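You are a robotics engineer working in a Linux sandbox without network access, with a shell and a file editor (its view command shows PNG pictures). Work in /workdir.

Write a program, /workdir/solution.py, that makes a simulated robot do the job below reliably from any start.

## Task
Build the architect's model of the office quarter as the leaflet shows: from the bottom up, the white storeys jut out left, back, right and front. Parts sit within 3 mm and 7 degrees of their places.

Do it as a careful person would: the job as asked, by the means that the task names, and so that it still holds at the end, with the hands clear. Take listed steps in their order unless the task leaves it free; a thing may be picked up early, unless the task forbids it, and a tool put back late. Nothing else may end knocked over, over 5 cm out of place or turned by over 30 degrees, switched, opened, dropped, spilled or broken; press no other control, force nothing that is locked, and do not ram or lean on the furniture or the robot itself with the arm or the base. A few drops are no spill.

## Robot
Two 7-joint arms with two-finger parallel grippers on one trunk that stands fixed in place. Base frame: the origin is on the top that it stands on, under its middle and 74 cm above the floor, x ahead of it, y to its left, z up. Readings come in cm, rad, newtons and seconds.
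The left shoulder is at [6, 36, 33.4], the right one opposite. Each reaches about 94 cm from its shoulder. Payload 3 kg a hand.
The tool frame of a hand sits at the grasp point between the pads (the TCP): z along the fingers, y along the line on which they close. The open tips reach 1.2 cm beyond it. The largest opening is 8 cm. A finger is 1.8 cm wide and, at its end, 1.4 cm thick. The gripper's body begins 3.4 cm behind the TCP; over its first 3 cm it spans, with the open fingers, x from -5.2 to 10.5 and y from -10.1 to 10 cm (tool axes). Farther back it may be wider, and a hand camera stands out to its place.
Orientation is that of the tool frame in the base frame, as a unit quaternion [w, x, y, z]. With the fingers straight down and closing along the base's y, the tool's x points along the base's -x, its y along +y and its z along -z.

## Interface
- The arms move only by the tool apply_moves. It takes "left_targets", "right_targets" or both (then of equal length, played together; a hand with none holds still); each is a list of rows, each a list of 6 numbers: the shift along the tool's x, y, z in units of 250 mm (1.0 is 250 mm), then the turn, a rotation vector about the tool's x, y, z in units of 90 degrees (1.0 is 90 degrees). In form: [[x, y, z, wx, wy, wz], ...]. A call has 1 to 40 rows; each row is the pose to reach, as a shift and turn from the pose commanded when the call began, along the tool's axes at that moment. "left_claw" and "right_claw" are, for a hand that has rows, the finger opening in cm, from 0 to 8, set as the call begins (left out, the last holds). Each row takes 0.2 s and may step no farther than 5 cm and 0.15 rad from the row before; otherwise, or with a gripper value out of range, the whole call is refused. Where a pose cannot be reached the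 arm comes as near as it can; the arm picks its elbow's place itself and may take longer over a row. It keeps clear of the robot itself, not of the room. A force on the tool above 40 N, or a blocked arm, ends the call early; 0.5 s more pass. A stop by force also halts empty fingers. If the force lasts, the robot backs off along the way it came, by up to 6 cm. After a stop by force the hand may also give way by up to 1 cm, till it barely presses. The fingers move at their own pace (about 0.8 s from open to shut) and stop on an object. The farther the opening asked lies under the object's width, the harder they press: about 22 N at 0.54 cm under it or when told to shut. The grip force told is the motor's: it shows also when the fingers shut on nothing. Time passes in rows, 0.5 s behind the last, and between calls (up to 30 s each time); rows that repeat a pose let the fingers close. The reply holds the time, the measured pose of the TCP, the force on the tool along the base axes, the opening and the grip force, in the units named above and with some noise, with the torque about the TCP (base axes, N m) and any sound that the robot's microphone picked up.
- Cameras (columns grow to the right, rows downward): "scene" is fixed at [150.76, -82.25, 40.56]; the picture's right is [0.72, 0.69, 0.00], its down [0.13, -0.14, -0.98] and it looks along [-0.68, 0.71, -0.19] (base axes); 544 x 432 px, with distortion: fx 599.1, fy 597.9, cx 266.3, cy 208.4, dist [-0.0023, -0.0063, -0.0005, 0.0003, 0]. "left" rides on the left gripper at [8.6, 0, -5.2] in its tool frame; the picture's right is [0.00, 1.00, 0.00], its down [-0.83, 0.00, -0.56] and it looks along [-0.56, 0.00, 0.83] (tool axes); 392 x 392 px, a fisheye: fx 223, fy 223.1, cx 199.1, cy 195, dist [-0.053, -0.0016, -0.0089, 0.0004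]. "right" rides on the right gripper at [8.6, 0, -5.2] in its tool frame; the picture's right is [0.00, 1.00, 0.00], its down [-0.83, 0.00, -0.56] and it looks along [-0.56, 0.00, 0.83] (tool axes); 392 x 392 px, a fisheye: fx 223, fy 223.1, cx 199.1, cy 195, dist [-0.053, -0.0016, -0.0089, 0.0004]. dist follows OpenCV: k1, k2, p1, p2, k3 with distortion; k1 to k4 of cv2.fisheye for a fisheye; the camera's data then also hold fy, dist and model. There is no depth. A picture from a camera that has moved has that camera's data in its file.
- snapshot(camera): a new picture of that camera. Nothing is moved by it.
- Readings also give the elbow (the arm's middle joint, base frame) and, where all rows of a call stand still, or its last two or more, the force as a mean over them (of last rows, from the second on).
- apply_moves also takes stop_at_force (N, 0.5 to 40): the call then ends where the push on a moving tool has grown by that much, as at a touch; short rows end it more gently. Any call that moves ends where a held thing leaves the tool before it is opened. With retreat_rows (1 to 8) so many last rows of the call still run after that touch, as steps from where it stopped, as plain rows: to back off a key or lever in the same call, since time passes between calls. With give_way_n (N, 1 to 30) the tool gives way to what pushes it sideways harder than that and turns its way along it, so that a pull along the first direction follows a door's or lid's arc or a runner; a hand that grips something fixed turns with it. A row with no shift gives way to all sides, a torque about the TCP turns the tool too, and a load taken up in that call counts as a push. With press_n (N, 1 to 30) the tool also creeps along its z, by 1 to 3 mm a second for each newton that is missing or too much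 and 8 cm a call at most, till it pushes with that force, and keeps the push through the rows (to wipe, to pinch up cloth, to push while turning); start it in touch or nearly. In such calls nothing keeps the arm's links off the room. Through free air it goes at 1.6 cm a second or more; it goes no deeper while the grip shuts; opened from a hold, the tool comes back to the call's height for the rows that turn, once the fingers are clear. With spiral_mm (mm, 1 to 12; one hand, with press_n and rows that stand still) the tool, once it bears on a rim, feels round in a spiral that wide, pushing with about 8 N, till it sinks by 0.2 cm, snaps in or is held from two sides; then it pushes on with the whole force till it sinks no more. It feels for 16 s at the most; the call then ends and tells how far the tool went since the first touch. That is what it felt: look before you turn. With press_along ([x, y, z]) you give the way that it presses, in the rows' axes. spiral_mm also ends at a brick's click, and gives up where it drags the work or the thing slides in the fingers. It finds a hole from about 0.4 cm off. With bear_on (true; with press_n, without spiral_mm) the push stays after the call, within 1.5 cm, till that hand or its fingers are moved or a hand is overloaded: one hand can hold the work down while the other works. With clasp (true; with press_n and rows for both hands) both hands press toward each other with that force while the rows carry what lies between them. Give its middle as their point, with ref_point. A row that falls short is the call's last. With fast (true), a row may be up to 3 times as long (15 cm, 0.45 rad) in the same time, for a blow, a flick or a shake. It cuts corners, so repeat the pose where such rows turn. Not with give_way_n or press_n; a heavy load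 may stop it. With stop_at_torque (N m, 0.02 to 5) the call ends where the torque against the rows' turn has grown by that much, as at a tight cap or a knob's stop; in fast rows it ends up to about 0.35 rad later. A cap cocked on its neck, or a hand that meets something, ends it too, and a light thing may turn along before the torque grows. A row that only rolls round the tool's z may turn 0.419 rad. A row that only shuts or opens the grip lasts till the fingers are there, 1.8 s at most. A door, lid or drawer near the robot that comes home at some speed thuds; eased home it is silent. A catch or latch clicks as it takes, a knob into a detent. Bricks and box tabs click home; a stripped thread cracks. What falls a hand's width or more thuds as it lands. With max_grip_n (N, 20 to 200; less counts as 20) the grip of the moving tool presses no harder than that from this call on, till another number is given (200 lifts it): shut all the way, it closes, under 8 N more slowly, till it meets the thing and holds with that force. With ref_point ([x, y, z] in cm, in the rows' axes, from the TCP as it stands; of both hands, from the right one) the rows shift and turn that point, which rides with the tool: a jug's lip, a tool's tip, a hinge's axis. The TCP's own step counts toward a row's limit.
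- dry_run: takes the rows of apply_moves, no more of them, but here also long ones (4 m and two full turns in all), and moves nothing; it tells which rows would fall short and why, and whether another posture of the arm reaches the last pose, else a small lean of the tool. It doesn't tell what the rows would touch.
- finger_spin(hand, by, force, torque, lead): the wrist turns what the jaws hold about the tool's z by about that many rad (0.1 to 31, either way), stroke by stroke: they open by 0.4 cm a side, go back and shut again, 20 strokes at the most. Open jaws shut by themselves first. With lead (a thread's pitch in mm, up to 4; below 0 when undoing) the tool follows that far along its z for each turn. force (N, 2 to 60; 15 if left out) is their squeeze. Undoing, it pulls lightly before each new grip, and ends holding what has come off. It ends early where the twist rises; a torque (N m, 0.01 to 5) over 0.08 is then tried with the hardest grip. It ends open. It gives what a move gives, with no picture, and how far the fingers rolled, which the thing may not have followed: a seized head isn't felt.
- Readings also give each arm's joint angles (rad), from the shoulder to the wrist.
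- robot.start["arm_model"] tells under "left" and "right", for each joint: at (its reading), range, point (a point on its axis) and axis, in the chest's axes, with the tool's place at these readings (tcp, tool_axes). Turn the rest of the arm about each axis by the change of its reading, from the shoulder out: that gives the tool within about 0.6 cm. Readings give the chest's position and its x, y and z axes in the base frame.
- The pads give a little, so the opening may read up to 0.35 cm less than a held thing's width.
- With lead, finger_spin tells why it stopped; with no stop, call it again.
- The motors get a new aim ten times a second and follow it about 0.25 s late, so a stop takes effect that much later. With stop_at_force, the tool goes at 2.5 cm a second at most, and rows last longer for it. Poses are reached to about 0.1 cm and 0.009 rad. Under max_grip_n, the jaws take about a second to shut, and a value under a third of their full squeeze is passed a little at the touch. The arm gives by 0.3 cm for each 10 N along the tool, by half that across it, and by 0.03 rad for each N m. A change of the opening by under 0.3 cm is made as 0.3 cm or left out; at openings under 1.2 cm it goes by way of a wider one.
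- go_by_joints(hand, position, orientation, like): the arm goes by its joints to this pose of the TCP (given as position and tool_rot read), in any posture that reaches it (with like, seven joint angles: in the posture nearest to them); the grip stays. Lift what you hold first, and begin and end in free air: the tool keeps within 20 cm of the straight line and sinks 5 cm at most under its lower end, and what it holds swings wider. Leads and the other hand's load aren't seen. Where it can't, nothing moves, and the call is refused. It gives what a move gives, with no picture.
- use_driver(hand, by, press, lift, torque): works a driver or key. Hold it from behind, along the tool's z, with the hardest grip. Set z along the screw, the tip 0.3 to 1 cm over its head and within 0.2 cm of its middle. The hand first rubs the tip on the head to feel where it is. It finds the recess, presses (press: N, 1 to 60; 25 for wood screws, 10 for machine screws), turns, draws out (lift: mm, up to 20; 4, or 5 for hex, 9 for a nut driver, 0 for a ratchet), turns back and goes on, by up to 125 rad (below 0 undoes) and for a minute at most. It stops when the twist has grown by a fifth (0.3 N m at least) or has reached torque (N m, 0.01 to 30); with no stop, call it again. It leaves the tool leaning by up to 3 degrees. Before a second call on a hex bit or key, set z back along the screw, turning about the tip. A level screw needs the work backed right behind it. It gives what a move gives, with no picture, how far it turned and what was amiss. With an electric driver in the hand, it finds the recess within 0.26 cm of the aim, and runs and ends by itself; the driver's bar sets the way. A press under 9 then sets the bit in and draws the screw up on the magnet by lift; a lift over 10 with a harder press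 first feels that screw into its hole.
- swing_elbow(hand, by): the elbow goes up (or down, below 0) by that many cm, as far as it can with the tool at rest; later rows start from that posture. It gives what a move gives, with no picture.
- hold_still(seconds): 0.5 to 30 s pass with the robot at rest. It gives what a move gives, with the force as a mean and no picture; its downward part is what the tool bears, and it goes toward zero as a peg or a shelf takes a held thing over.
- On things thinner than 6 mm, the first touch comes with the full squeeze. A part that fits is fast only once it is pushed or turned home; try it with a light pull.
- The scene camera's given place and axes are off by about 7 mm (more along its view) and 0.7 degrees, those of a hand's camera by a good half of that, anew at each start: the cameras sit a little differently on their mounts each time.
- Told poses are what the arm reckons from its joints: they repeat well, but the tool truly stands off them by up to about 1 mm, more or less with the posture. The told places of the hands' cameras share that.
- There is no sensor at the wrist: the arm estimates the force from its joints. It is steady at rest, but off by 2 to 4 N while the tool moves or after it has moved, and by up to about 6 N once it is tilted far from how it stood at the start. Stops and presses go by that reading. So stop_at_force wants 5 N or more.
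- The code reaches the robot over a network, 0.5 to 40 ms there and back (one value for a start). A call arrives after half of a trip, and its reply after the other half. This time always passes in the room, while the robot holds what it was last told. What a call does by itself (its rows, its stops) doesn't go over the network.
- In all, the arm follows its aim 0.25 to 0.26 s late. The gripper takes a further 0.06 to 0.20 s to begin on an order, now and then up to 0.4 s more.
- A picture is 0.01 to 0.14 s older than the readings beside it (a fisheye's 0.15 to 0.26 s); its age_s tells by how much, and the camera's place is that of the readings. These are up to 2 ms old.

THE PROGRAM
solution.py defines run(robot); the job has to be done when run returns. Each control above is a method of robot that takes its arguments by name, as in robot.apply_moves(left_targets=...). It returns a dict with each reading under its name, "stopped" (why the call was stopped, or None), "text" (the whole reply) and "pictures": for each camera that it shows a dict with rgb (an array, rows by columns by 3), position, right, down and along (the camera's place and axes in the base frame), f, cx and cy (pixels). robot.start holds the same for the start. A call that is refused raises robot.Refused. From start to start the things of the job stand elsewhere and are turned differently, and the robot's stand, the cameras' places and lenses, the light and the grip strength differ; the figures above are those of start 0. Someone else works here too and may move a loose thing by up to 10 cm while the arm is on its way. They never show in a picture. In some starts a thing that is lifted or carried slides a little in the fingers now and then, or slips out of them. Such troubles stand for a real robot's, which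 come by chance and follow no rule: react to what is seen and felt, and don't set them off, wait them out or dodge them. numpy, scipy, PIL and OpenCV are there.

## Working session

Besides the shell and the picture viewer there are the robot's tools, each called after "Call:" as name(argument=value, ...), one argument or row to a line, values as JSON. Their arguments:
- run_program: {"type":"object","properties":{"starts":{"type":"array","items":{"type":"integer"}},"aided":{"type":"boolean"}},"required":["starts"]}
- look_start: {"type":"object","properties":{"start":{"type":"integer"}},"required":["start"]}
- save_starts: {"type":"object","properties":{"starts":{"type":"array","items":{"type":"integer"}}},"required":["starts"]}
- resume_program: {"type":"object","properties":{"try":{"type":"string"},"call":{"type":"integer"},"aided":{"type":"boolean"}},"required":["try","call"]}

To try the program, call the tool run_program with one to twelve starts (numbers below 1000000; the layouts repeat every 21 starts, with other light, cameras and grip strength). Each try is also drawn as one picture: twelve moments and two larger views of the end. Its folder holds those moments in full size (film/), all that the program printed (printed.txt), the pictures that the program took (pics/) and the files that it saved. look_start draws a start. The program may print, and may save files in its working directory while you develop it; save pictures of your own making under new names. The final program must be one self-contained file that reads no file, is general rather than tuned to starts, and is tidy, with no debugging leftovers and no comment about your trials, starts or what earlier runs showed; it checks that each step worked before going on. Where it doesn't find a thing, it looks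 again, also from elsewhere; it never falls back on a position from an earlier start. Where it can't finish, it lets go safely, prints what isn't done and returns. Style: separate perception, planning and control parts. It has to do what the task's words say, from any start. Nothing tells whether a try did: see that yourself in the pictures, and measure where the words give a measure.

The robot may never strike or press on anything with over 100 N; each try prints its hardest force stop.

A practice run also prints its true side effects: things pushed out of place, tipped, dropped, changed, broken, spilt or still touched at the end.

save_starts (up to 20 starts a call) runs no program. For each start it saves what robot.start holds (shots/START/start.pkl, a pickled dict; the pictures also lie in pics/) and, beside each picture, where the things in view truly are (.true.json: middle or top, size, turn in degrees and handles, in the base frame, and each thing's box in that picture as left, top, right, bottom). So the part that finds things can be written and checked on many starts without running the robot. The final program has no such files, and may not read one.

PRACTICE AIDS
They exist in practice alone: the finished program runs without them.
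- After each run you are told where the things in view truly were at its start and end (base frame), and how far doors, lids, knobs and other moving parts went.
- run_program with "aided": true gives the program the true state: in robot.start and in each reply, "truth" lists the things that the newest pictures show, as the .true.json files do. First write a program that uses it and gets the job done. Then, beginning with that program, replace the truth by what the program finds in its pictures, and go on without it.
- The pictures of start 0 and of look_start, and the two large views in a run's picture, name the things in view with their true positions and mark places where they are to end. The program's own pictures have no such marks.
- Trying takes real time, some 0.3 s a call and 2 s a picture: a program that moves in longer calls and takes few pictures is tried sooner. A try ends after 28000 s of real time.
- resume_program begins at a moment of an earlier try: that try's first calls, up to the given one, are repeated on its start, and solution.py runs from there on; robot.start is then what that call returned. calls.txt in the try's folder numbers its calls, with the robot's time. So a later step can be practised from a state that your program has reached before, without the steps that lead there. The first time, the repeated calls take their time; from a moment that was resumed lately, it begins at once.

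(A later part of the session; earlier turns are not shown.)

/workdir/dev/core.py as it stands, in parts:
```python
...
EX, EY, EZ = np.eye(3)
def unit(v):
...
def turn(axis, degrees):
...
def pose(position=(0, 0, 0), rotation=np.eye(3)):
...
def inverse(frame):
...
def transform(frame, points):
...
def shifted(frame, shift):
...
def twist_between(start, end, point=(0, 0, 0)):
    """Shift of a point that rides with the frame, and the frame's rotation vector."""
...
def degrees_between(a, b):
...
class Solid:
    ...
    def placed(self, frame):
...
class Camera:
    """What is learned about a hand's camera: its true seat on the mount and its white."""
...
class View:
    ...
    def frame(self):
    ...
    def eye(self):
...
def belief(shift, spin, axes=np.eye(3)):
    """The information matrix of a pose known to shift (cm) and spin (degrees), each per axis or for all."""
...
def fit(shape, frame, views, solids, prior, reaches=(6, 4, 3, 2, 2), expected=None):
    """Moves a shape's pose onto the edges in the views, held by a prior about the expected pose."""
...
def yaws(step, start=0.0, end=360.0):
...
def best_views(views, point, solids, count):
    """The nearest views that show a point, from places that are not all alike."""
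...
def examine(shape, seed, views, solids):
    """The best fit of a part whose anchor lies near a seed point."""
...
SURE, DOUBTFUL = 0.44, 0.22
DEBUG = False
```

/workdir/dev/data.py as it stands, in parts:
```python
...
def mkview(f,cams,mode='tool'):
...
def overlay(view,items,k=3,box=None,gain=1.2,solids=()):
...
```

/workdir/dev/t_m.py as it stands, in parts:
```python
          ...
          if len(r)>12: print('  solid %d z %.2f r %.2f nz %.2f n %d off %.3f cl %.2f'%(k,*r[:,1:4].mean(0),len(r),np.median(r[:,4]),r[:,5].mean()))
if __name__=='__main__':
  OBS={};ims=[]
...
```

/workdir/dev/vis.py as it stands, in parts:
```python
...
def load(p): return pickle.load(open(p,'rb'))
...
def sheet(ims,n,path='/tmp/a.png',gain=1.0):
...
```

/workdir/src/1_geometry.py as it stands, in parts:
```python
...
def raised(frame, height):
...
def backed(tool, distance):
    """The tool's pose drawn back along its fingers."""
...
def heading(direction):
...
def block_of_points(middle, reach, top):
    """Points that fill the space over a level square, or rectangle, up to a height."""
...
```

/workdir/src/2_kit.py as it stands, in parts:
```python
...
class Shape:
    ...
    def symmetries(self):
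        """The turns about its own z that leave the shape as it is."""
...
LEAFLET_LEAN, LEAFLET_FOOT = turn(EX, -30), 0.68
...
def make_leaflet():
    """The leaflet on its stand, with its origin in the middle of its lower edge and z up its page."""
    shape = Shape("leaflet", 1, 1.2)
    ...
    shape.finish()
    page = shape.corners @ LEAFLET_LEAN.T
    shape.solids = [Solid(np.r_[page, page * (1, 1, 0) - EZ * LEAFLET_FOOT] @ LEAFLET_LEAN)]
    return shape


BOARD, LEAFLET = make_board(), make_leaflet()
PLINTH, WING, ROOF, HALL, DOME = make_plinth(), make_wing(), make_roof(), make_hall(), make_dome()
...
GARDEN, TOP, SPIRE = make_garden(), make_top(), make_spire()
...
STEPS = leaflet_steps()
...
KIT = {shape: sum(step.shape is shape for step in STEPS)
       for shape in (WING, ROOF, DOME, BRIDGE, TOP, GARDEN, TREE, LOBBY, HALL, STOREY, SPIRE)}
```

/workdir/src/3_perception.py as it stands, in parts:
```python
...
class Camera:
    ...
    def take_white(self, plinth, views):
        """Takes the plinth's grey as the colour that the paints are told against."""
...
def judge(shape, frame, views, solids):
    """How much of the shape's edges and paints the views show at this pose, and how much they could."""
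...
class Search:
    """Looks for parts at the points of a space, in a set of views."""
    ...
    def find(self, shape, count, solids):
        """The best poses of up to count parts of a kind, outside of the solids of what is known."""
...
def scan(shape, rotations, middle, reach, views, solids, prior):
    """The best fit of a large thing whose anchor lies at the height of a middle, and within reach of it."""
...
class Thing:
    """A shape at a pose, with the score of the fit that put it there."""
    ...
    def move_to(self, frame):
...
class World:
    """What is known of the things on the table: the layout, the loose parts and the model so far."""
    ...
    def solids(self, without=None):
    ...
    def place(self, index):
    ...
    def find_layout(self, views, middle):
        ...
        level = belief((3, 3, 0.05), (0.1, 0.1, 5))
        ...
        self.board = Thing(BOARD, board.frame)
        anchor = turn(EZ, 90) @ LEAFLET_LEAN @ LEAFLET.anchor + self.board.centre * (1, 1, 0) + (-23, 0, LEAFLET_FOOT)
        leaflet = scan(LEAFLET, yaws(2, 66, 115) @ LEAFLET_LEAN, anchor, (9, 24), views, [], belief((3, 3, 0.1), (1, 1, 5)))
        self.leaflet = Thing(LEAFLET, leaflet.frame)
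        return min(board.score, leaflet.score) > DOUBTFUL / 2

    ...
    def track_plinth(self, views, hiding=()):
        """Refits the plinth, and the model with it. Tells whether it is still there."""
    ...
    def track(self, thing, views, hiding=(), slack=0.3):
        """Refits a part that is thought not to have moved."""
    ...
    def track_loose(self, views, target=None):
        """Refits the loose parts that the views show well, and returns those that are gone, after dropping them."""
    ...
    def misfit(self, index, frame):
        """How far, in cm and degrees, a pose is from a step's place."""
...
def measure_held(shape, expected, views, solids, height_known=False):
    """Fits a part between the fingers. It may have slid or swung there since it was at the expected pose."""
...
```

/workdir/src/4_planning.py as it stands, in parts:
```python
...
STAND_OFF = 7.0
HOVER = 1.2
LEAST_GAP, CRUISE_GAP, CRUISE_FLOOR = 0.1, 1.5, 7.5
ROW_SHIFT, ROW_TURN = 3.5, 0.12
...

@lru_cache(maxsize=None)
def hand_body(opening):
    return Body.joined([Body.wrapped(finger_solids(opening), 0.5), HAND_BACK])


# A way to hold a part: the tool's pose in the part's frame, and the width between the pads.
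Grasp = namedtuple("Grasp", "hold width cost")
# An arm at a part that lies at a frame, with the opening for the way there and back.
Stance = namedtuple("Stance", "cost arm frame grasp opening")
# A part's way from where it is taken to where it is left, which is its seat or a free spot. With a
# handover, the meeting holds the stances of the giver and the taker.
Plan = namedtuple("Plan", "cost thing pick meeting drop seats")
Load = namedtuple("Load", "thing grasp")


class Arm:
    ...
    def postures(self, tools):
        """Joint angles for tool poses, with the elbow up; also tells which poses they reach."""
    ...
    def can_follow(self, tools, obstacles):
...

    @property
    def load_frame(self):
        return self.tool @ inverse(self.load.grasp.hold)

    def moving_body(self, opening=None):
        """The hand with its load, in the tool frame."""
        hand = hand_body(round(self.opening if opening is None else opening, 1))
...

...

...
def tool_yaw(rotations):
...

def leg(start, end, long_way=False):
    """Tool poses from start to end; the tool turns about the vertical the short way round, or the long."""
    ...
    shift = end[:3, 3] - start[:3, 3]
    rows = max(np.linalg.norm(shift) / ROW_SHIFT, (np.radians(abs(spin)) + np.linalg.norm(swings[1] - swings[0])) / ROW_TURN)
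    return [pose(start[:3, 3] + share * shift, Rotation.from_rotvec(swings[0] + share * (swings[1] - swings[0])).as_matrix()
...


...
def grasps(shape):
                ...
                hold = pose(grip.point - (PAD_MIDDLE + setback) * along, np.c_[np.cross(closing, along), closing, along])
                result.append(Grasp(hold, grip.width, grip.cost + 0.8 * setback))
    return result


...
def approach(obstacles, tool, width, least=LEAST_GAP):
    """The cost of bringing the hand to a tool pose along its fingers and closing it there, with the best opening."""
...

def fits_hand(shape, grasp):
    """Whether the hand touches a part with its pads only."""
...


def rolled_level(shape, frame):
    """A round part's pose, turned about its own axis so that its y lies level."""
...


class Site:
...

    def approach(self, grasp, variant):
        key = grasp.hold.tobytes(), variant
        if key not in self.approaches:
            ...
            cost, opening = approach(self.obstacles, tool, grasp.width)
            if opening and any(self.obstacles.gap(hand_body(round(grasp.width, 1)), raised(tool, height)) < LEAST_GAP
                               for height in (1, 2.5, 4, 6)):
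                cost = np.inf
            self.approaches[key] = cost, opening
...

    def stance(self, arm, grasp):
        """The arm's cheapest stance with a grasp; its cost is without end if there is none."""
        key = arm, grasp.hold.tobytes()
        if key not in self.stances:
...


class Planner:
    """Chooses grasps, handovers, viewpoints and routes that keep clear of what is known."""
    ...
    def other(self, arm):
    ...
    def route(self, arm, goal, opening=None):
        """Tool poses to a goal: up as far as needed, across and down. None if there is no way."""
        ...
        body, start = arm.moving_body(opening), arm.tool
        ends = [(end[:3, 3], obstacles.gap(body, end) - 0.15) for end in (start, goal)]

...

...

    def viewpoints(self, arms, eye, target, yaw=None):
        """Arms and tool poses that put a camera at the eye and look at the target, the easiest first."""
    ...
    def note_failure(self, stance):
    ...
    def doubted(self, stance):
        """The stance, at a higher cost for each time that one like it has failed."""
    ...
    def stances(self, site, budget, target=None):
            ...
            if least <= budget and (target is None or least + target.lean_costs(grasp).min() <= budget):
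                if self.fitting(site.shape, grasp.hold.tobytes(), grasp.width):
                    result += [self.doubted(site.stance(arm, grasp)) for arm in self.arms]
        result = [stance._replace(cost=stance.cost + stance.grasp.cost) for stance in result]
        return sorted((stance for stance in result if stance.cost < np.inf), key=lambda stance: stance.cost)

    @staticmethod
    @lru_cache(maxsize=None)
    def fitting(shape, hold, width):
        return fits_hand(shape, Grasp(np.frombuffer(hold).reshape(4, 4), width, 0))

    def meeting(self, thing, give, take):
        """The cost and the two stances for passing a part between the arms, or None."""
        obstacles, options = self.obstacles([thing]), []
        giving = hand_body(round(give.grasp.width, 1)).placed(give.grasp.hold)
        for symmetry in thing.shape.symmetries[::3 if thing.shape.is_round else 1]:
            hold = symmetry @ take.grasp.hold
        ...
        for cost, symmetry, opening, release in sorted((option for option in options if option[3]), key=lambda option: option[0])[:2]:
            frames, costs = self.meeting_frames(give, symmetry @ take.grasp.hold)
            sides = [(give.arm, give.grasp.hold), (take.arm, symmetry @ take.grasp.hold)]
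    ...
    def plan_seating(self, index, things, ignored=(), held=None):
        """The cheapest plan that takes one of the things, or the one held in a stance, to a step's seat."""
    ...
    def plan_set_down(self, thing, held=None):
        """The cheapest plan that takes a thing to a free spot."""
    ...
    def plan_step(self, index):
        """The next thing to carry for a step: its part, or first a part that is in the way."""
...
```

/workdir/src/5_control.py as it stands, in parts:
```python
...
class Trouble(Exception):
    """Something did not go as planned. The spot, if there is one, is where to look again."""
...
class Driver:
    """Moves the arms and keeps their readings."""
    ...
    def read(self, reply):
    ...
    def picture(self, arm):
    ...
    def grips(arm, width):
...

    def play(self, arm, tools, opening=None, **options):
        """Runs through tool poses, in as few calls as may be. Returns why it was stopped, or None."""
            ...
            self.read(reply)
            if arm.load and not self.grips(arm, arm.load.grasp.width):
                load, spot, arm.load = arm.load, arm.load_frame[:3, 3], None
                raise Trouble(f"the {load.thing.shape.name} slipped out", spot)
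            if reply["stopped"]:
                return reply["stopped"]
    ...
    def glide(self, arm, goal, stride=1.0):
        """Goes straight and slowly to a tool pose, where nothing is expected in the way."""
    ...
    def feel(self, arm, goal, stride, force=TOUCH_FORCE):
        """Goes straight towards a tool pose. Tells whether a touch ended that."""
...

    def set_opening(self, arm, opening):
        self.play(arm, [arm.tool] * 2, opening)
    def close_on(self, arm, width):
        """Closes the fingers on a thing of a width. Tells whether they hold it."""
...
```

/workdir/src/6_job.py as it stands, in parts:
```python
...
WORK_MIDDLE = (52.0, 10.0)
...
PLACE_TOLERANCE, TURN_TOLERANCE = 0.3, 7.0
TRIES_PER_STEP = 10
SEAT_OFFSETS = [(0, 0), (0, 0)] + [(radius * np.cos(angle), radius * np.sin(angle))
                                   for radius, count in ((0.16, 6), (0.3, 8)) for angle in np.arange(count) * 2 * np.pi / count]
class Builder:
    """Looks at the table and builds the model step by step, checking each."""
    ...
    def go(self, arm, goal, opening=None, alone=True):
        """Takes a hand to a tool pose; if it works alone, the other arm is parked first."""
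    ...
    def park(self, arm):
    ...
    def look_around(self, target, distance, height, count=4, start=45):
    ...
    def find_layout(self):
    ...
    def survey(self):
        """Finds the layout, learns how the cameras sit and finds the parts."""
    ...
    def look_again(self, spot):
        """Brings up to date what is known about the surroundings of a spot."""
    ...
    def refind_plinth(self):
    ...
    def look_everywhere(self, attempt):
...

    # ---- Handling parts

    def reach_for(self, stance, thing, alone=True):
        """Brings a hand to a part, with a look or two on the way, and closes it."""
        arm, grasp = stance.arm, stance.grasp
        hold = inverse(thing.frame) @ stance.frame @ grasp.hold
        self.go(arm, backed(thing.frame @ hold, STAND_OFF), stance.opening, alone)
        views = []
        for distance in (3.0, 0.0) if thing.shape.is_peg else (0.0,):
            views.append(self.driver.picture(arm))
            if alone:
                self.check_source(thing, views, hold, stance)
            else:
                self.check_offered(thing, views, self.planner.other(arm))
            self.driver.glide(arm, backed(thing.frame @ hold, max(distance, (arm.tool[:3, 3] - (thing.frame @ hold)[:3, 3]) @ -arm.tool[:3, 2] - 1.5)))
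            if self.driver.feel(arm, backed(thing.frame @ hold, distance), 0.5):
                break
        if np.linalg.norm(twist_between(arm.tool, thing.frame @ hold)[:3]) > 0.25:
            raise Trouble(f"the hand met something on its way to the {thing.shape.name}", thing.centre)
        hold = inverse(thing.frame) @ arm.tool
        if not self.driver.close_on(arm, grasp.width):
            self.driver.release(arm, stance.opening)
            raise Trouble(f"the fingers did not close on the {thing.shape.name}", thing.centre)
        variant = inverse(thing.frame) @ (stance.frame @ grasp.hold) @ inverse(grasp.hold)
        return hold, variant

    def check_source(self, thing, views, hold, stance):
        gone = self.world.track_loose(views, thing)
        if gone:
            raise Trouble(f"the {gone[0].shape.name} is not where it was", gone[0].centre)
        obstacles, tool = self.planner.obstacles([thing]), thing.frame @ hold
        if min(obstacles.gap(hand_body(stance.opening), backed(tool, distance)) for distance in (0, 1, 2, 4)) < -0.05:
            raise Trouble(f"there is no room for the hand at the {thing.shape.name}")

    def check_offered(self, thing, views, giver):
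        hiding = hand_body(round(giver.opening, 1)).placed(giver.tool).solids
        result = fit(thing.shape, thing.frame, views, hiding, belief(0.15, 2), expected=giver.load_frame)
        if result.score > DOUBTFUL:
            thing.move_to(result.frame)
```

```bash
cd /workdir && python - <<'E'
p=open('src/4_planning.py').read()
def rep(p,a,b):
    assert p.count(a)==1,(a,p.count(a)); return p.replace(a,b)
def between(p,start,end,new):
    i=p.index(start); j=p.index(end,i); return p[:i]+new+p[j:]
p=rep(p,'''# A way to hold a part: the tool's pose in the part's frame, and the width between the pads.
Grasp = namedtuple("Grasp", "hold width cost")
''','''class Grasp:
    """A way to hold a part: the tool's pose in the part's frame, and the width between the pads."""

    def __init__(self, shape, hold, width, cost=0.0):
        self.shape, self.hold, self.width, self.cost = shape, hold, width, cost
        self.hand = hand_body(round(width, 1))

    @cached_property
    def fits(self):
        """Whether the hand touches the part with its pads only."""
        body, ajar = self.shape.body, hand_body(round(min(8.0, self.width + 0.6), 1))
        return (body.gap(hand_body(round(self.width + 0.2, 1)), self.hold) > 0.02
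                and all(body.gap(ajar, backed(self.hold, distance)) > 0.1 for distance in (0.7, 1.5, 3)))


''')
p=rep(p,"result.append(Grasp(hold, grip.width, grip.cost + 0.8 * setback))","result.append(Grasp(shape, hold, grip.width, grip.cost + 0.8 * setback))")
p=between(p,"def fits_hand","def rolled_level",'''@lru_cache(maxsize=None)
def pairings(give, take):
    """Ways for two hands to hold a part at once, as cost, the taker's turn about the part and both openings."""
    options, giving = [], give.hand.placed(give.hold)
    for symmetry in give.shape.symmetries[::3 if give.shape.is_round else 1]:
        hold = symmetry @ take.hold
        if 55 < degrees_between(hold[:3, 2], give.hold[:3, 2]) < 140:
            cost, opening = approach(giving, hold, take.width, 0.35)
            more, release = approach(take.hand.placed(hold), give.hold, give.width, 0.35) if opening else (0, None)
            if release:
                options.append((cost + more + 0.7 * (1 - hold[:3, 0] @ give.hold[:3, 2]), symmetry, opening, release))
    return sorted(options, key=lambda option: option[0])


''')
p=rep(p,"key = grasp.hold.tobytes(), variant","key = grasp, variant")
p=rep(p,"key = arm, grasp.hold.tobytes()","key = arm, grasp")
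p=rep(p,'''            if opening and any(self.obstacles.gap(hand_body(round(grasp.width, 1)), raised(tool, height)) < LEAST_GAP
                               for height in (1, 2.5, 4, 6)):
''','''            if opening and any(self.obstacles.gap(grasp.hand, raised(tool, height)) < LEAST_GAP for height in (1, 2.5, 4, 6)):
''')
p=between(p,"                if self.fitting(site.shape","        result = [stance._replace",'''                if grasp.fits:
                    result += [self.doubted(site.stance(arm, grasp)) for arm in self.arms]
''')
p=between(p,"    @staticmethod\n    @lru_cache(maxsize=None)\n    def fitting","            frames, costs = self.meeting_frames",'''    def meeting(self, thing, give, take):
        """The cost and the two stances for passing a part between the arms, or None."""
        obstacles = self.obstacles([thing])
        for cost, symmetry, opening, release in pairings(give.grasp, take.grasp)[:2]:
''')
p=between(p,"        ends = [(end[:3, 3], obstacles.gap","    def viewpoints",'''        start_gap, goal_gap = (obstacles.gap(body, end) for end in (start, goal))

        def checked(begin, end, least, long_way=False):
            tools, narrowest = leg(begin, end, long_way), CRUISE_GAP
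            for tool in tools:
                narrowest = min(narrowest, obstacles.gap(body, tool))
                if narrowest < least:
                    return None
            return tools if narrowest >= CRUISE_GAP else leg(begin, end, long_way, ROW_SHIFT / 3)

        twist = twist_between(start, goal)
        nearby = np.linalg.norm(twist[:2]) < 3 and np.linalg.norm(twist[3:]) < 0.2
        least = min(CRUISE_GAP, max(0.8 * min(start_gap, goal_gap), LEAST_GAP)) if nearby else CRUISE_GAP
        for height, long_way in itertools.product(np.arange(min(start[2, 3], goal[2, 3]), 50, 2.0), (False, True)):
            first, last = (raised(end, max(0, height - end[2, 3])) for end in (start, goal))
            if (long_way or not nearby) and min(transform(tool, body.skin)[:, 2].min()
                                                for tool in [first] + leg(first, last, long_way)) < CRUISE_FLOOR:
                continue
            across = checked(first, last, least, long_way)
            if across is not None:
                up = checked(start, first, min(start_gap - 0.15, LEAST_GAP))
                down = checked(last, goal, min(goal_gap - 0.15, LEAST_GAP))
                if up is not None and down is not None and arm.can_follow(up + across + down + [goal], obstacles):
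                    return up + across + down
        return None

''')
p=rep(p,"def leg(start, end, long_way=False):","def leg(start, end, long_way=False, stride=ROW_SHIFT):")
p=rep(p,"np.linalg.norm(shift) / ROW_SHIFT,","np.linalg.norm(shift) / stride,")
p=rep(p,'''    def moving_body(self''','''    @property
    def holding(self):
        """The stance in which the arm holds its load now."""
        return Stance(0.0, self, self.load_frame, self.load.grasp, None)

    def moving_body(self''')
open('src/4_planning.py','w').write(p)

c=open('src/5_control.py').read()
c=between(c,"            if arm.load and not self.grips",'            if reply["stopped"]',"            self.check_loads()\n")
c=rep(c,'''    def play(self''','''    def check_loads(self):
        for arm in self.arms:
            if arm.load and not self.grips(arm, arm.load.grasp.width):
                name, spot, arm.load = arm.load.thing.shape.name, arm.load_frame[:3, 3], None
                raise Trouble(f"the {name} slipped out of the fingers", spot)

    def play(self''')
c=rep(c,'''    def set_opening(self''','''    def approach(self, arm, goal, margin=1.5):
        """Goes straight to a tool pose, feeling its way over the last stretch. Tells whether it arrived."""
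        way = goal[:3, 3] - arm.tool[:3, 3]
        if np.linalg.norm(way) > margin + 0.5:
            self.feel(arm, pose(arm.tool[:3, 3] + way - margin * unit(way), goal[:3, :3]), 0.5)
        self.feel(arm, goal, 0.3)
        return np.linalg.norm(goal[:3, 3] - arm.tool[:3, 3]) < 0.25

    def set_opening(self''')
c=between(c,"    def approach(self","    def set_opening(self","")
open('src/5_control.py','w').write(c)

j=open('src/6_job.py').read()
j=j[:j.index("    # ---- Handling parts")]+'''    # ---- Handling parts

    def take(self, thing, stance, check):
        """Brings a hand from its stand-off to a part and closes it. The check refits the part in pictures on the way."""
        arm, grasp, name, views = stance.arm, stance.grasp, thing.shape.name, []
        for distance in (3.0, 0.0) if thing.shape.is_peg else (0.0,):
            views.append(self.driver.picture(arm))
            check(thing, stance, views)
            goal = thing.frame @ grasp.hold
            self.driver.glide(arm, backed(goal, (goal[:3, 3] - arm.tool[:3, 3]) @ goal[:3, 2]))
            self.driver.feel(arm, backed(goal, distance), 0.5)
            if np.linalg.norm(backed(goal, distance)[:3, 3] - arm.tool[:3, 3]) > 0.25:
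                self.withdraw(arm)
                raise Trouble(f"the hand met something on its way to the {name}", thing.centre)
        offset = transform(inverse(goal), arm.tool[:3, 3]) * (1, 0, 1)
        if not self.driver.close_on(arm, grasp.width):
            self.driver.release(arm, stance.opening)
            self.withdraw(arm)
            raise Trouble(f"the fingers did not close on the {name}", thing.centre)
        return Load(thing, Grasp(thing.shape, grasp.hold @ pose(offset), grasp.width))

    def withdraw(self, arm):
        self.driver.glide(arm, backed(arm.tool, STAND_OFF), 0.8)

    def check_room(self, obstacles, thing, stance):
        tool = thing.frame @ stance.grasp.hold
        if min(obstacles.gap(hand_body(stance.opening), backed(tool, distance)) for distance in (0, 1, 2, 4)) < -0.03:
            raise Trouble(f"there is no room for the hand at the {thing.shape.name}")

    def check_lying(self, thing, stance, views):
        gone = self.world.track_loose(views, thing)
        if gone:
            raise Trouble(f"the {gone[0].shape.name} is not where it was", gone[0].centre)
        self.check_room(self.planner.obstacles([thing]), thing, stance)

    def check_offered(self, thing, stance, views):
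        giver = self.planner.other(stance.arm)
        hand = giver.load.grasp.hand.placed(giver.tool)
        result = fit(thing.shape, thing.frame, views, hand.solids, belief(0.15, 2), expected=giver.load_frame)
        if result.score > DOUBTFUL:
            thing.move_to(result.frame)
        self.check_room(hand, thing, stance)

    def pick(self, thing, stance):
        arm = stance.arm
        thing.move_to(stance.frame)
        self.go(arm, backed(stance.frame @ stance.grasp.hold, STAND_OFF), stance.opening)
        arm.load = self.take(thing, stance, self.check_lying)
        self.world.loose.remove(thing)
        self.driver.glide(arm, raised(arm.tool, 3.5), 0.6)

    def measure_load(self, arm, view, height_known=False):
        """Refits how the load sits in the fingers."""
        thing, grasp = arm.load
        result = measure_held(thing.shape, arm.load_frame, [view], [], height_known)
        if result.score > DOUBTFUL / 2:
            arm.load = Load(thing, Grasp(thing.shape, inverse(result.frame) @ arm.tool, grasp.width))
        thing.move_to(arm.load_frame)

    def hand_over(self, give, take):
        giver, taker, thing = give.arm, take.arm, give.arm.load.thing
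        self.go(giver, give.frame @ giver.load.grasp.hold)
        self.measure_load(giver, self.driver.picture(giver))
        thing.move_to(thing.frame @ inverse(give.frame) @ take.frame)
        giver.load = Load(thing, Grasp(thing.shape, inverse(thing.frame) @ giver.tool, give.grasp.width))
        self.go(taker, backed(thing.frame @ take.grasp.hold, STAND_OFF), take.opening, alone=False)
        taker.load = self.take(thing, take, self.check_offered)
        self.driver.release(giver, give.opening)
        self.withdraw(giver)

    def put_down(self, stance):
        """Leaves the load at a free spot."""
        arm, thing = stance.arm, stance.arm.load.thing
        self.go(arm, raised(stance.frame, 3) @ arm.load.grasp.hold)
        view = self.driver.picture(arm)
        self.measure_load(arm, view)
        self.driver.glide(arm, raised(stance.frame, 2.5) @ arm.load.grasp.hold)
        self.driver.feel(arm, raised(stance.frame, -0.2) @ arm.load.grasp.hold, 0.2)
        thing.move_to(arm.load_frame)
        self.driver.release(arm, stance.opening)
        self.world.loose.append(thing)
        self.withdraw(arm)
        if self.world.track_loose([self.driver.picture(arm)], thing):
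            raise Trouble(f"the {thing.shape.name} did not stay where it was put", thing.centre)

    def sight_seat(self, arm, index, height_known):
        """Measures the load, the plinth and the carrier in one picture."""
        world, view = self.world, self.driver.picture(arm)
        self.measure_load(arm, view, height_known)
        hiding = arm.load.thing.body.solids
        if not world.track_plinth([view], hiding):
            self.go(arm, arm.parking)
            self.refind_plinth()
            return False
        if STEPS[index].carrier is not None:
            carrier = world.seated[STEPS[index].carrier]
            result = world.track(carrier, [view], hiding, 0.1)
            if result.score > DOUBTFUL:
                carrier.move_to(result.frame)
        return True

    def seat(self, index, stance):
        """Lowers the load onto its stud or into its hole and lets go. False if it has to be planned anew."""
        arm, step, world = stance.arm, STEPS[index], self.world
        thing, variant = arm.load.thing, inverse(world.aim(index)) @ stance.frame

        def tool_at(height, offset=(0, 0)):
            return shifted(world.aim(index), (*offset, height)) @ variant @ arm.load.grasp.hold

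        self.go(arm, tool_at(step.depth + HOVER))
        for attempt, offset in enumerate(SEAT_OFFSETS):
            if attempt < 3 and not self.sight_seat(arm, index, attempt > 0):
                return False
            opening = approach(self.planner.obstacles(), tool_at(0), stance.grasp.width, -0.05)[1]
            if opening is None:
                return False
            self.driver.glide(arm, tool_at(max(step.depth + 0.3, arm.load_frame[2, 3] - world.aim(index)[2, 3] - 0.3), offset), 0.4)
            self.driver.feel(arm, tool_at(-0.25, offset), 0.15)
            height = arm.load_frame[2, 3] - world.aim(index)[2, 3]
            if 0.15 < height < step.depth - 0.25:
                self.driver.feel(arm, raised(arm.tool, -height - 0.6), 0.1, 25)
                height = arm.load_frame[2, 3] - world.aim(index)[2, 3]
            if height < 0.25:
                break
            if abs(height - step.depth) < 0.3:
                arm.load = Load(thing, Grasp(thing.shape, inverse(raised(arm.load_frame, step.depth - height)) @ arm.tool, stance.grasp.width))
            self.driver.glide(arm, raised(arm.tool, max(step.depth - height, 0) + 0.35), 0.3)
        else:
            raise Trouble(f"the {step.name} would not go home")
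        thing.move_to(raised(arm.load_frame, -height))
        self.driver.release(arm, opening)
        world.seated[index] = thing
        self.withdraw(arm)
        return True

    def confirm(self, index, views, margin):
        """Refits a seated part in the views. Tells whether it is at its place, within a share of the tolerance."""
        thing = self.world.seated[index]
        result = self.world.track(thing, views)
        distance, angle = self.world.misfit(index, result.frame)
        if result.score > DOUBTFUL:
            thing.move_to(result.frame)
        return result.score > DOUBTFUL and distance < margin * PLACE_TOLERANCE and angle < margin * TURN_TOLERANCE

    def inspect(self, index):
        """Looks at a seated part from several sides. If it is amiss, it and all on top of it count as loose again."""
        world, thing = self.world, self.world.seated[index]
        views = self.look_around(thing.centre, 11, 13, 3)
        if not world.track_plinth(views):
            self.refind_plinth()
        if self.confirm(index, views, 0.9):
            return
        while index in world.seated:
            thing = world.seated.pop(index)
            result = examine(thing.shape, transform(thing.frame, thing.shape.anchor), views, world.solids())
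            if result and result.score > DOUBTFUL:
                world.loose.append(Thing(thing.shape, result.frame, result.score))
            index = next((above for above, step in enumerate(STEPS) if step.carrier == index), None)
        raise Trouble(f"the {thing.shape.name} does not sit right", thing.centre)

    def carry_out(self, index, plan):
        self.pick(plan.thing, plan.pick)
        if not plan.seats:
            self.put_down(plan.drop)
            return
        for _ in range(3):
            if plan.meeting:
                self.hand_over(*plan.meeting)
            arm = plan.drop.arm
            if self.seat(index, plan.drop):
                view = self.driver.picture(arm)
                if not (self.world.track_plinth([view]) and self.confirm(index, [view], 0.7)):
                    self.inspect(index)
                return
            plan = self.planner.plan_seating(index, [plan.thing], held=arm.holding)
            if plan is None:
                break
        raise Trouble(f"the {STEPS[index].name} cannot be seated as it is held")

    # ---- The steps

    def empty_hands(self):
        """Sets down whatever a hand holds; where no free spot can be reached, it is lowered where it is."""
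        for arm in self.arms:
            if arm.load:
                plan = self.planner.plan_set_down(arm.load.thing, arm.holding)
                if plan:
                    self.put_down(plan.drop)
                    continue
                self.driver.feel(arm, raised(arm.tool, -arm.load_frame[2, 3]), 0.5)
                spot = arm.load_frame[:3, 3]
                self.driver.release(arm, arm.opening + 1.0)
                self.withdraw(arm)
                raise Trouble("a part had to be left where it was", spot)

    def recover(self, trouble):
        """Empties the hands and looks where things went wrong."""
        spots = [trouble.spot]
        for _ in range(4):
            try:
                self.empty_hands()
                while spots:
                    if spots[-1] is not None:
                        self.look_again(spots[-1])
                    spots.pop()
                return
            except Trouble as further:
                print(f"While recovering: {further}.")
                spots.append(further.spot)

    def do_step(self, index):
        """Works at a step until its part is seated, or the tries are used up."""
        step, searches = STEPS[index], 0
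        for _ in range(TRIES_PER_STEP):
            plan = None
            try:
                if step.carrier is not None and step.carrier not in self.world.seated:
                    return
                plan = self.planner.plan_step(index)
                if plan is None:
                    if searches == 3:
                        return
                    searches += 1
                    self.look_everywhere(searches - 1)
                else:
                    self.carry_out(index, plan)
            except Trouble as trouble:
                print(f"{step.name}: {trouble}.")
                if plan:
                    self.planner.note_failure(plan.pick)
                    self.planner.note_failure(plan.drop)
                self.recover(trouble)
            if index in self.world.seated:
                return

    def check_model(self):
        """Looks at the whole model from all sides, and more closely at each part that seems amiss."""
        world = self.world
        views = self.look_around(world.plinth.centre + 5 * EZ, 19, 20)
        world.track_plinth(views)
        for index in sorted(world.seated):
            if index not in world.seated:
                continue
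            thing = world.seated[index]
            if not self.confirm(index, best_views(views, thing.centre + EZ, [], 4) or views, 0.9):
                try:
                    self.inspect(index)
                except Trouble as trouble:
                    print(f"{STEPS[index].name}: {trouble}.")
                    self.recover(trouble)

    def undone(self):
        return [index for index in range(len(STEPS)) if index not in self.world.seated]

    def build(self):
        self.survey()
        for _ in range(3):
            for index in self.undone():
                self.do_step(index)
                if index not in self.world.seated:
                    return
            self.check_model()
            if not self.undone():
                return

    def finish(self):
        """Leaves the hands empty and clear of the model."""
        self.recover(Trouble("the job ends"))
        for arm in self.arms:
            self.park(arm)


def run(robot):
    builder = Builder(robot)
    for phase in (builder.build, builder.finish):
        try:
            phase()
        except Trouble as trouble:
            print(f"Stopped: {trouble}.")
    undone = [STEPS[index].name for index in builder.undone()]
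    print("Not done: " + ", ".join(undone) + "." if undone else "The model is built.")
'''
open('src/6_job.py','w').write(j)
E
cat > dev/build.sh <<'E'
#!/bin/bash
# build.sh        -> dev/core.py + solution.py with debug hooks ; build.sh final -> clean solution.py
cd /workdir; cat src/[1-6]_*.py > dev/core.py
if [ "$1" = final ]; then cp dev/core.py solution.py; else cat dev/core.py dev/debug.py > solution.py; fi
E
cat > dev/debug.py <<'E'


# ---------------- DEBUG ----------------
import pickle, time, traceback, sys
np.set_printoptions(precision=2, suppress=True, linewidth=200)
DBG = dict(n=0, calls=0, truth=None, t0=time.time(), log=None, builder=None)
def log(*a):
    DBG['log'].write('[%d c%d p%d] ' % (time.time() - DBG['t0'], DBG['calls'], DBG['n']) + ' '.join(str(x) for x in a) + '\n'); DBG['log'].flush()
def fs(f):
    return '%s lean %.1f yaw %.1f' % (f[:3, 3], degrees_between(f[:3, 2], EZ), heading(f[:3, 0]))
def vs_truth(shape, frame):
    T = [t for t in DBG['truth'] or [] if shape.name in t['name']]
    if not T: return ''
    c = transform(frame, shape.centre); t = min(T, key=lambda t: np.linalg.norm(c - t['centre']))
    d = c - t['centre']
    if np.linalg.norm(d) > 3: return 'truth far'
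    per = 360 / (shape.symmetry or 1e9)
    return 'truth d %s tilt %s/%.1f dyaw %.1f' % (d, t['tilt'], degrees_between(frame[:3, 2], EZ), (heading(frame[:3, 0]) - t['yaw'] + per / 2) % per - per / 2)
class Spy:
    def __init__(s, r): s.r = r; s.start = r.start; s.Refused = r.Refused
    def __getattr__(s, k):
        def f(**kw):
            DBG['calls'] += 1
            rep = getattr(s.r, k)(**kw)
            if k == 'snapshot':
                DBG['truth'] = rep.get('truth'); DBG['pic'] = rep['pictures'][kw['camera']]
            else:
                DBG['reply'] = rep
                if rep.get('stopped'): log('   stopped:', rep['stopped'][:110])
            return rep
        return f
def wrap(cls, name, after=None, before=None):
    old = getattr(cls, name) if cls else globals()[name]
    def new(*a, **k):
        if before: before(*a, **k)
        t = time.process_time(); r = old(*a, **k)
        if after: after(r, time.process_time() - t, *a, **k)
        return r
    if cls: setattr(cls, name, new)
    else: globals()[name] = new
def world_state(w):
    return dict(board=w.board and w.board.frame, leaflet=w.leaflet and w.leaflet.frame, plinth=w.plinth and w.plinth.frame,
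                loose=[(t.shape.name, t.frame, t.score) for t in w.loose], seated={i: t.frame for i, t in w.seated.items()})
def _pic(v, dt, drv, arm):
    b = DBG['builder']; v.number = DBG['n']
    pickle.dump(dict(pic=DBG['pic'], truth=DBG['truth'], side=arm.side, tool=arm.tool, opening=arm.opening, joints=arm.joints, correction=arm.camera.correction, white=arm.camera.white,
                     world=world_state(b.world), caller=[f.name for f in traceback.extract_stack()[-7:-2] if f.name != 'new'], call=DBG['calls'],
                     arms={a.side: dict(tool=a.tool, joints=a.joints, opening=a.opening, load=a.load and (a.load.thing.shape.name, a.load.grasp.hold, a.load.grasp.width)) for a in b.arms}),
                open('v%03d.pkl' % DBG['n'], 'wb'))
    DBG['n'] += 1
wrap(Driver, 'picture', _pic)
wrap(None, 'scan', lambda r, dt, shape, *a: log('scan', shape.name, '%.2f' % r.score, fs(r.frame), '%.1fs' % dt))
wrap(World, 'calibrate', lambda r, dt, w, v: log('calibrated', fs(w.plinth.frame), [twist_between(np.eye(4), a.camera.correction) * (1, 1, 1, 57, 57, 57) for a in DBG['builder'].arms]))
wrap(World, 'track_layout', lambda r, dt, w, v: log('layout', fs(w.board.frame), fs(w.leaflet.frame)))
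wrap(Search, 'find', lambda r, dt, s, shape, n, sol: log('find', shape.name, '%.1fs' % dt, *['\n      %.2f %s %s' % (x.score, fs(x.frame), vs_truth(shape, x.frame)) for x in r]))
wrap(Builder, 'compare', lambda r, dt, b, shape, *a: log('compare', *['\n      %.2f %s %s' % (x.score, fs(x.frame), vs_truth(shape, x.frame)) for x in r]))
def ss(s):
    t = s.frame @ s.grasp.hold
    return '%s c%.1f tcp %s lean %.0f yaw %.0f w%.1f o%s hold %s' % (s.arm.side, s.cost, t[:3, 3], degrees_between(t[:3, 2], -EZ), tool_yaw(t[:3, :3]), s.grasp.width, s.opening, s.grasp.hold[:3, 3])
def _plan(p, dt, *a, **k):
    if p is None: return log('PLAN none %.1fs' % dt)
    log('PLAN %s cost %.1f seats %s %.1fs\n      pick %s\n      drop %s' % (p.thing.shape.name, p.cost, p.seats, dt, ss(p.pick), ss(p.drop)), *['\n      meet ' + ss(s) for s in p.meeting or ()])
wrap(Planner, 'plan_step', _plan, lambda p, i: log('==== step', i, STEPS[i].name))
wrap(Planner, 'plan_set_down', _plan)
wrap(Planner, 'route', lambda r, dt, p, arm, goal, *a: (r is None or dt > 2) and log('route', arm.side, r and len(r), '%.1fs' % dt, goal[:3, 3]))
def _track(r, dt, w, thing, views, *a):
    log('  track', thing.shape.name, 'score %.2f (was %.2f) seen %.0f' % (r.score, thing.score, r.seen), 'moved', twist_between(thing.frame, r.frame, thing.shape.centre) * (1, 1, 1, 57, 57, 57), vs_truth(thing.shape, r.frame))
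wrap(World, 'track', _track)
wrap(World, 'track_plinth', lambda r, dt, w, *a: log('  plinth', r, fs(w.plinth.frame)))
def _held(r, dt, shape, expected, views, *a):
    t = twist_between(expected, r.frame, shape.centre); R = views[-1].tool[:3, :3]
    log('  held', shape.name, 'score %.2f' % r.score, 'moved(tool)', t[:3] @ R, t[3:] @ R * 57, vs_truth(shape, r.frame))
wrap(None, 'measure_held', _held)
wrap(Builder, 'check_offered', lambda r, dt, b, thing, st, views: log('  offered', twist_between(b.planner.other(st.arm).load_frame, thing.frame, thing.shape.centre) * (1, 1, 1, 57, 57, 57), vs_truth(thing.shape, thing.frame)))
wrap(Driver, 'close_on', lambda r, dt, d, arm, w: log('  closed', r, arm.opening, arm.squeeze))
def _feel(r, dt, d, arm, goal, *a):
    rep = DBG['reply']
    log('  feel', r, 'left to go', goal[:3, 3] - arm.tool[:3, 3], 'F', np.array(rep[arm.side + '_ft_force']), arm.load and ('load ' + fs(arm.load_frame)) or '')
wrap(Driver, 'feel', _feel)
wrap(Builder, 'confirm', lambda r, dt, b, i, v, m: log('  confirm', STEPS[i].name, r, np.array(b.world.misfit(i, b.world.seated[i].frame))))
wrap(Builder, 'recover', before=lambda b, t: log('TROUBLE', t, t.spot))
wrap(Builder, '__init__', lambda r, dt, b, robot: DBG.update(builder=b))
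_run = run
def run(robot):
    DBG['log'] = open('log.txt', 'w'); DBG['t0'] = time.time()
    try:
        _run(Spy(robot))
    except Exception:
        log(traceback.format_exc()); print(traceback.format_exc()[-600:])
    log('end'); print('%.0f s, %d calls, %d pictures' % (time.time() - DBG['t0'], DBG['calls'], DBG['n']))
E
bash dev/build.sh; cat > dev/t_lay.py <<'E'
from data import *
import core
for s in eval(sys.argv[1]):
    cams={'left':Camera(),'right':Camera()}
    V=[mkview(f,cams) for f in sorted(glob.glob(f'/workdir/runs/008_start{s}/*_over.pkl'))]
    W=World(); old=core.scan
    def sc(shape,*a):
        t=time.time(); r=old(shape,*a); print('  ',shape.name,'%.2f'%r.score,r.frame[:3,3],'%.1f'%heading(r.frame[:3,0]),'%.1fs'%(time.time()-t)); return r
    core.scan=sc
    print(s,W.find_layout(V,WORK_MIDDLE)); core.scan=old
E
cd dev && export OMP_NUM_THREADS=1 && (python t_lay.py "[0,7,8]" > /tmp/a.txt 2>&1 & python t_lay.py "[10,15,16]" > /tmp/b.txt 2>&1; wait; cat /tmp/a.txt /tmp/b.txt)
```

```text
   plinth 0.43 [49.457 12.306  0.882] 90.1 3.7s
   board 0.37 [53.985 11.804  0.019] 90.2 1.8s
   leaflet 0.34 [24.541 26.292  0.683] 95.3 0.8s
0 True
   plinth 0.48 [48.722 12.649  0.937] 90.4 3.6s
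   board 0.42 [53.257 12.331  0.013] 90.3 1.7s
   leaflet 0.60 [29.237  7.516  0.705] 91.0 0.8s
7 True
   plinth 0.33 [43.985 18.497  0.912] 90.6 3.6s
   board 0.32 [48.568 17.905  0.005] 91.0 1.6s
   leaflet 0.45 [30.459  6.572  0.68 ] 88.6 0.7s
8 True
   plinth 0.41 [47.678  9.261  0.864] -3.2 3.6s
   board 0.29 [53.633 12.568 -0.003] 89.4 1.3s
   leaflet 0.60 [29.128  7.789  0.662] 86.4 0.6s
10 True
   plinth 0.47 [51.936  8.88   0.861] -91.1 2.8s
   board 0.25 [53.22   9.578  0.003] 92.9 1.6s
   leaflet 0.44 [30.583  8.061  0.667] 94.6 0.8s
15 True
   plinth 0.37 [48.038 15.128  0.934] 90.3 3.6s
   board 0.32 [52.721 14.911  0.003] 89.6 1.7s
   leaflet 0.40 [20.26   7.704  0.687] 78.9 0.7s
16 True
```

```bash
cd /workdir && python - <<'E'
k=open('src/2_kit.py').read()
k=k.replace("""    page = shape.corners @ LEAFLET_LEAN.T
""","""    shape.anchor = np.zeros(3)
    page = shape.corners @ LEAFLET_LEAN.T
""")
open('src/2_kit.py','w').write(k)
p=open('src/3_perception.py').read()
i=p.index("        anchor = turn(EZ, 90) @ LEAFLET_LEAN"); j=p.index("        self.leaflet = Thing(LEAFLET")
p=p[:i]+'''        behind = self.board.centre * (1, 1, 0) + (-24, 0, LEAFLET_FOOT)
        leaflet = scan(LEAFLET, yaws(2, 60, 121) @ LEAFLET_LEAN, behind, (9, 27), views, [], belief((3, 3, 0.1), (1, 1, 5)))
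'''+p[j:]
open('src/3_perception.py','w').write(p)
E
bash dev/build.sh; cd dev && export OMP_NUM_THREADS=1 && (python t_lay.py "[0,7,8]" > /tmp/a.txt 2>&1 & python t_lay.py "[10,15,16]" > /tmp/b.txt 2>&1; wait; cat /tmp/a.txt /tmp/b.txt | grep -v 'plinth\|board')
cat > t_plan.py <<'E'
from data import *
import core
SH={s.name:s for s in KIT}
B0={0:(53.5,12.35,90),7:(53.5,12.35,90),8:(48.6,18,90),10:(53.5,13,90),15:(54.0,10.5,93.5),16:(52.8,15,90)}
L0={0:(33.78,20.9,94.6),7:(29.5,7.45,91.3),8:(29.9,6.5,88.6),10:(28.9,7.7,86.7),15:(30.1,8.1,93.4),16:(30.3,5.8,79.6)}
def ss(s):
    t = s.frame @ s.grasp.hold
    return '%s c%.1f tcp %s lean %.0f yaw %.0f w%.1f o%s' % (s.arm.side, s.cost, t[:3, 3].round(1), degrees_between(t[:3, 2], -EZ), tool_yaw(t[:3, :3]), s.grasp.width, s.opening)
class R: pass
def setup(s):
    V,T,P,cams=survey(s); W=World(); b=B0[s]; l=L0[s]
    W.board=Thing(BOARD,pose((b[0],b[1],0),turn(EZ,b[2]))); W.plinth=Thing(PLINTH,P); W.leaflet=Thing(LEAFLET,pose((l[0],l[1],.68),turn(EZ,l[2])@LEAFLET_LEAN))
    f=f'/tmp/found2_{s}.pkl'
    if not os.path.exists(f):
        for c in cams.values(): c.take_white(P,V[:10])
        S=Search(V,transform(W.board.frame,block_of_points((0,0),(48,26),5))); out=[]
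        for sh,n in KIT.items():
            for r in S.find(sh,n+3*(sh is SPIRE),W.solids()):
                t=[t for t in T if sh.name in t['name']]
                if sh is SPIRE and t and np.linalg.norm(transform(r.frame,sh.centre)-t[0]['centre'])>2: continue
                W.loose.append(Thing(sh,r.frame,r.score)); out.append((sh.name,r.frame,r.score))
        pickle.dump(out,open(f,'wb'))
    W.loose=[Thing(SH[n],fr,sc) for n,fr,sc in pickle.load(open(f,'rb'))]
    r=R(); r.start=pickle.load(open(f'/workdir/shots/{s}/start.pkl','rb')); D=Driver(r)
    return W,D.arms,Planner(W,D.arms)
def put(a,t):
    a.tool=t; a.joints=a.postures(t[None])[0][0]
def go(PL,a,t,o=None):
    t0=time.time(); r=PL.route(a,t,o)
    if r is None: print('      NO ROUTE',a.side,t[:3,3])
    put(a,t)
    if o: a.opening=o
    return '%s/%.1fs'%(r and len(r),time.time()-t0)
def simulate(W,arms,PL,first=0):
    for a in arms: put(a,a.parking)
    for i,st in enumerate(STEPS):
        if i<first: continue
        for k in range(4):
            t=time.time(); p=PL.plan_step(i)
            if p is None: print(i,st.name,'NONE %.1fs'%(time.time()-t)); break
            print(i,st.name,'' if p.seats else 'MOVE '+p.thing.shape.name,'%.1f %.1fs'%(p.cost,time.time()-t),ss(p.pick),'|',ss(p.drop),*['\n     meet '+ss(m) for m in p.meeting or ()])
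            a=p.pick.arm; o=PL.other(a); rr=[]
            if not np.allclose(o.tool,o.parking): go(PL,o,o.parking)
            go(PL,a,backed(p.pick.frame@p.pick.grasp.hold,STAND_OFF),p.pick.opening)
            W.loose.remove(p.thing); a.load=Load(p.thing,p.pick.grasp); a.opening=p.pick.grasp.width; put(a,raised(p.pick.frame@p.pick.grasp.hold,3.5))
            if p.meeting:
                g,tk=p.meeting; go(PL,a,g.frame@g.grasp.hold); go(PL,o,backed(tk.frame@tk.grasp.hold,STAND_OFF),tk.opening)
                put(o,tk.frame@tk.grasp.hold); o.load=Load(p.thing,tk.grasp); o.opening=tk.grasp.width; a.load=None; put(a,backed(a.tool,STAND_OFF)); go(PL,a,a.parking); a=o
            go(PL,a,raised(p.drop.frame,st.depth+HOVER if p.seats else 3)@p.drop.grasp.hold)
            a.load=None; put(a,backed(p.drop.frame@p.drop.grasp.hold,STAND_OFF)); p.thing.move_to(p.drop.frame)
            if p.seats: W.seated[i]=p.thing; break
            W.loose.append(p.thing)
        if i not in W.seated: W.seated[i]=Thing(st.shape,W.place(i))
if __name__=='__main__':
    for s in eval(sys.argv[1]):
        W,arms,PL=setup(s); print('=====',s,[(t.shape.name[:4],round(t.score,2),round(degrees_between(t.frame[:3,2],EZ))) for t in W.loose if t.shape.is_peg])
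        simulate(W,arms,PL)
E
(timeout 500 python t_plan.py "[0]" > /tmp/a.txt 2>&1 & timeout 500 python t_plan.py "[8]" > /tmp/b.txt 2>&1; wait; cat /tmp/a.txt /tmp/b.txt)
```

```text
   leaflet 0.44 [34.268 21.251  0.688] 94.7 0.9s
0 True
   leaflet 0.60 [29.23   7.524  0.707] 91.1 0.6s
7 True
   leaflet 0.45 [30.459  6.572  0.68 ] 88.6 0.7s
8 True
   leaflet 0.60 [29.128  7.79   0.662] 86.4 0.7s
10 True
   leaflet 0.44 [30.582  8.061  0.668] 94.6 0.9s
15 True
   leaflet 0.41 [20.251  7.743  0.685] 79.7 1.1s
16 True
Traceback (most recent call last):
  File "/workdir/dev/t_plan.py", line 56, in <module>
    W,arms,PL=setup(s); print('=====',s,[(t.shape.name[:4],round(t.score,2),round(degrees_between(t.frame[:3,2],EZ))) for t in W.loose if t.shape.is_peg])
              ~~~~~^^^
  File "/workdir/dev/t_plan.py", line 11, in setup
    V,T,P,cams=survey(s); W=World(); b=B0[s]; l=L0[s]
               ~~~~~~^^^
  File "/workdir/dev/data.py", line 35, in survey
    P,tot,m=calibrate(P,V[:10]+[v for v in V if v.name[-5:] in('grid0','grid1')],[])
    ^^^^^^^
ValueError: too many values to unpack (expected 3)
Traceback (most recent call last):
  File "/workdir/dev/t_plan.py", line 56, in <module>
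    W,arms,PL=setup(s); print('=====',s,[(t.shape.name[:4],round(t.score,2),round(degrees_between(t.frame[:3,2],EZ))) for t in W.loose if t.shape.is_peg])
              ~~~~~^^^
  File "/workdir/dev/t_plan.py", line 11, in setup
    V,T,P,cams=survey(s); W=World(); b=B0[s]; l=L0[s]
               ~~~~~~^^^
  File "/workdir/dev/data.py", line 35, in survey
    P,tot,m=calibrate(P,V[:10]+[v for v in V if v.name[-5:] in('grid0','grid1')],[])
    ^^^^^^^
ValueError: too many values to unpack (expected 3)
```

```bash
cd /workdir/dev && sed -i 's/P,tot,m=calibrate/P=calibrate/' data.py && export OMP_NUM_THREADS=1 && cat > /tmp/o.py <<'E'
import sys; sys.path.insert(0,'/workdir/dev')
from data import *
cams={'left':Camera(),'right':Camera()}
V=[mkview(f,cams) for f in sorted(glob.glob(f'/workdir/runs/008_start16/*_over.pkl'))]
W=World(); W.find_layout(V,WORK_MIDDLE)
L=pose((30.3,5.8,.68),turn(EZ,79.6)@LEAFLET_LEAN)
r=fit(LEAFLET,L,V,[],belief((3,3,.1),(1,1,5))); print(r.score,r.edges,r.colour,r.seen,r.frame[:3,3]); print(judge(LEAFLET,W.leaflet.frame,V,[])[1:5])
vis.sheet([overlay(v,[(LEAFLET,W.leaflet.frame),(LEAFLET,r.frame)],2) for v in V],2)
E
python /tmp/o.py; (timeout 500 python t_plan.py "[0]" > /tmp/a.txt 2>&1 & timeout 500 python t_plan.py "[8]" > /tmp/b.txt 2>&1; wait; cat /tmp/a.txt /tmp/b.txt)
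```

```text
0.4497446898799498 0.48064236144556727 0.8755642068173227 105.0 [30.043  5.594  0.662]
(np.float64(0.4058549859517217), np.float64(0.4357917190143582), np.float64(0.8673289135900487), np.float64(82.0))
Traceback (most recent call last):
  File "/workdir/dev/t_plan.py", line 56, in <module>
    W,arms,PL=setup(s); print('=====',s,[(t.shape.name[:4],round(t.score,2),round(degrees_between(t.frame[:3,2],EZ))) for t in W.loose if t.shape.is_peg])
              ~~~~~^^^
  File "/workdir/dev/t_plan.py", line 18, in setup
    for r in S.find(sh,n+3*(sh is SPIRE),W.solids()):
             ~~~~~~^^^^^^^^^^^^^^^^^^^^^^^^^^^^^^^^^
  File "/workdir/dev/core.py", line 1098, in find
    result = examine(shape, seed, self.views, solids)
  File "/workdir/dev/core.py", line 1056, in examine
    fits.append(settle(shape, frame, views, solids))
                ~~~~~~^^^^^^^^^^^^^^^^^^^^^^^^^^^^^
  File "/workdir/dev/core.py", line 1021, in settle
    grounds = [0, BOARD_TOP, BOARD_TOP + PLINTH_TOP] + [RACK_TOP - TREE_DEPTH] * (shape.is_peg and start is level)
                                                       ~~~~~~~~~~~~~~~~~~~~~~~~^~~~~~~~~~~~~~~~~~~~~~~~~~~~~~~~~~~
TypeError: can't multiply sequence by non-int of type 'numpy.bool'
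Traceback (most recent call last):
  File "/workdir/dev/t_plan.py", line 56, in <module>
    W,arms,PL=setup(s); print('=====',s,[(t.shape.name[:4],round(t.score,2),round(degrees_between(t.frame[:3,2],EZ))) for t in W.loose if t.shape.is_peg])
              ~~~~~^^^
  File "/workdir/dev/t_plan.py", line 18, in setup
    for r in S.find(sh,n+3*(sh is SPIRE),W.solids()):
             ~~~~~~^^^^^^^^^^^^^^^^^^^^^^^^^^^^^^^^^
  File "/workdir/dev/core.py", line 1098, in find
    result = examine(shape, seed, self.views, solids)
  File "/workdir/dev/core.py", line 1056, in examine
    fits.append(settle(shape, frame, views, solids))
                ~~~~~~^^^^^^^^^^^^^^^^^^^^^^^^^^^^^
  File "/workdir/dev/core.py", line 1021, in settle
    grounds = [0, BOARD_TOP, BOARD_TOP + PLINTH_TOP] + [RACK_TOP - TREE_DEPTH] * (shape.is_peg and start is level)
                                                       ~~~~~~~~~~~~~~~~~~~~~~~~^~~~~~~~~~~~~~~~~~~~~~~~~~~~~~~~~~~
TypeError: can't multiply sequence by non-int of type 'numpy.bool'
```

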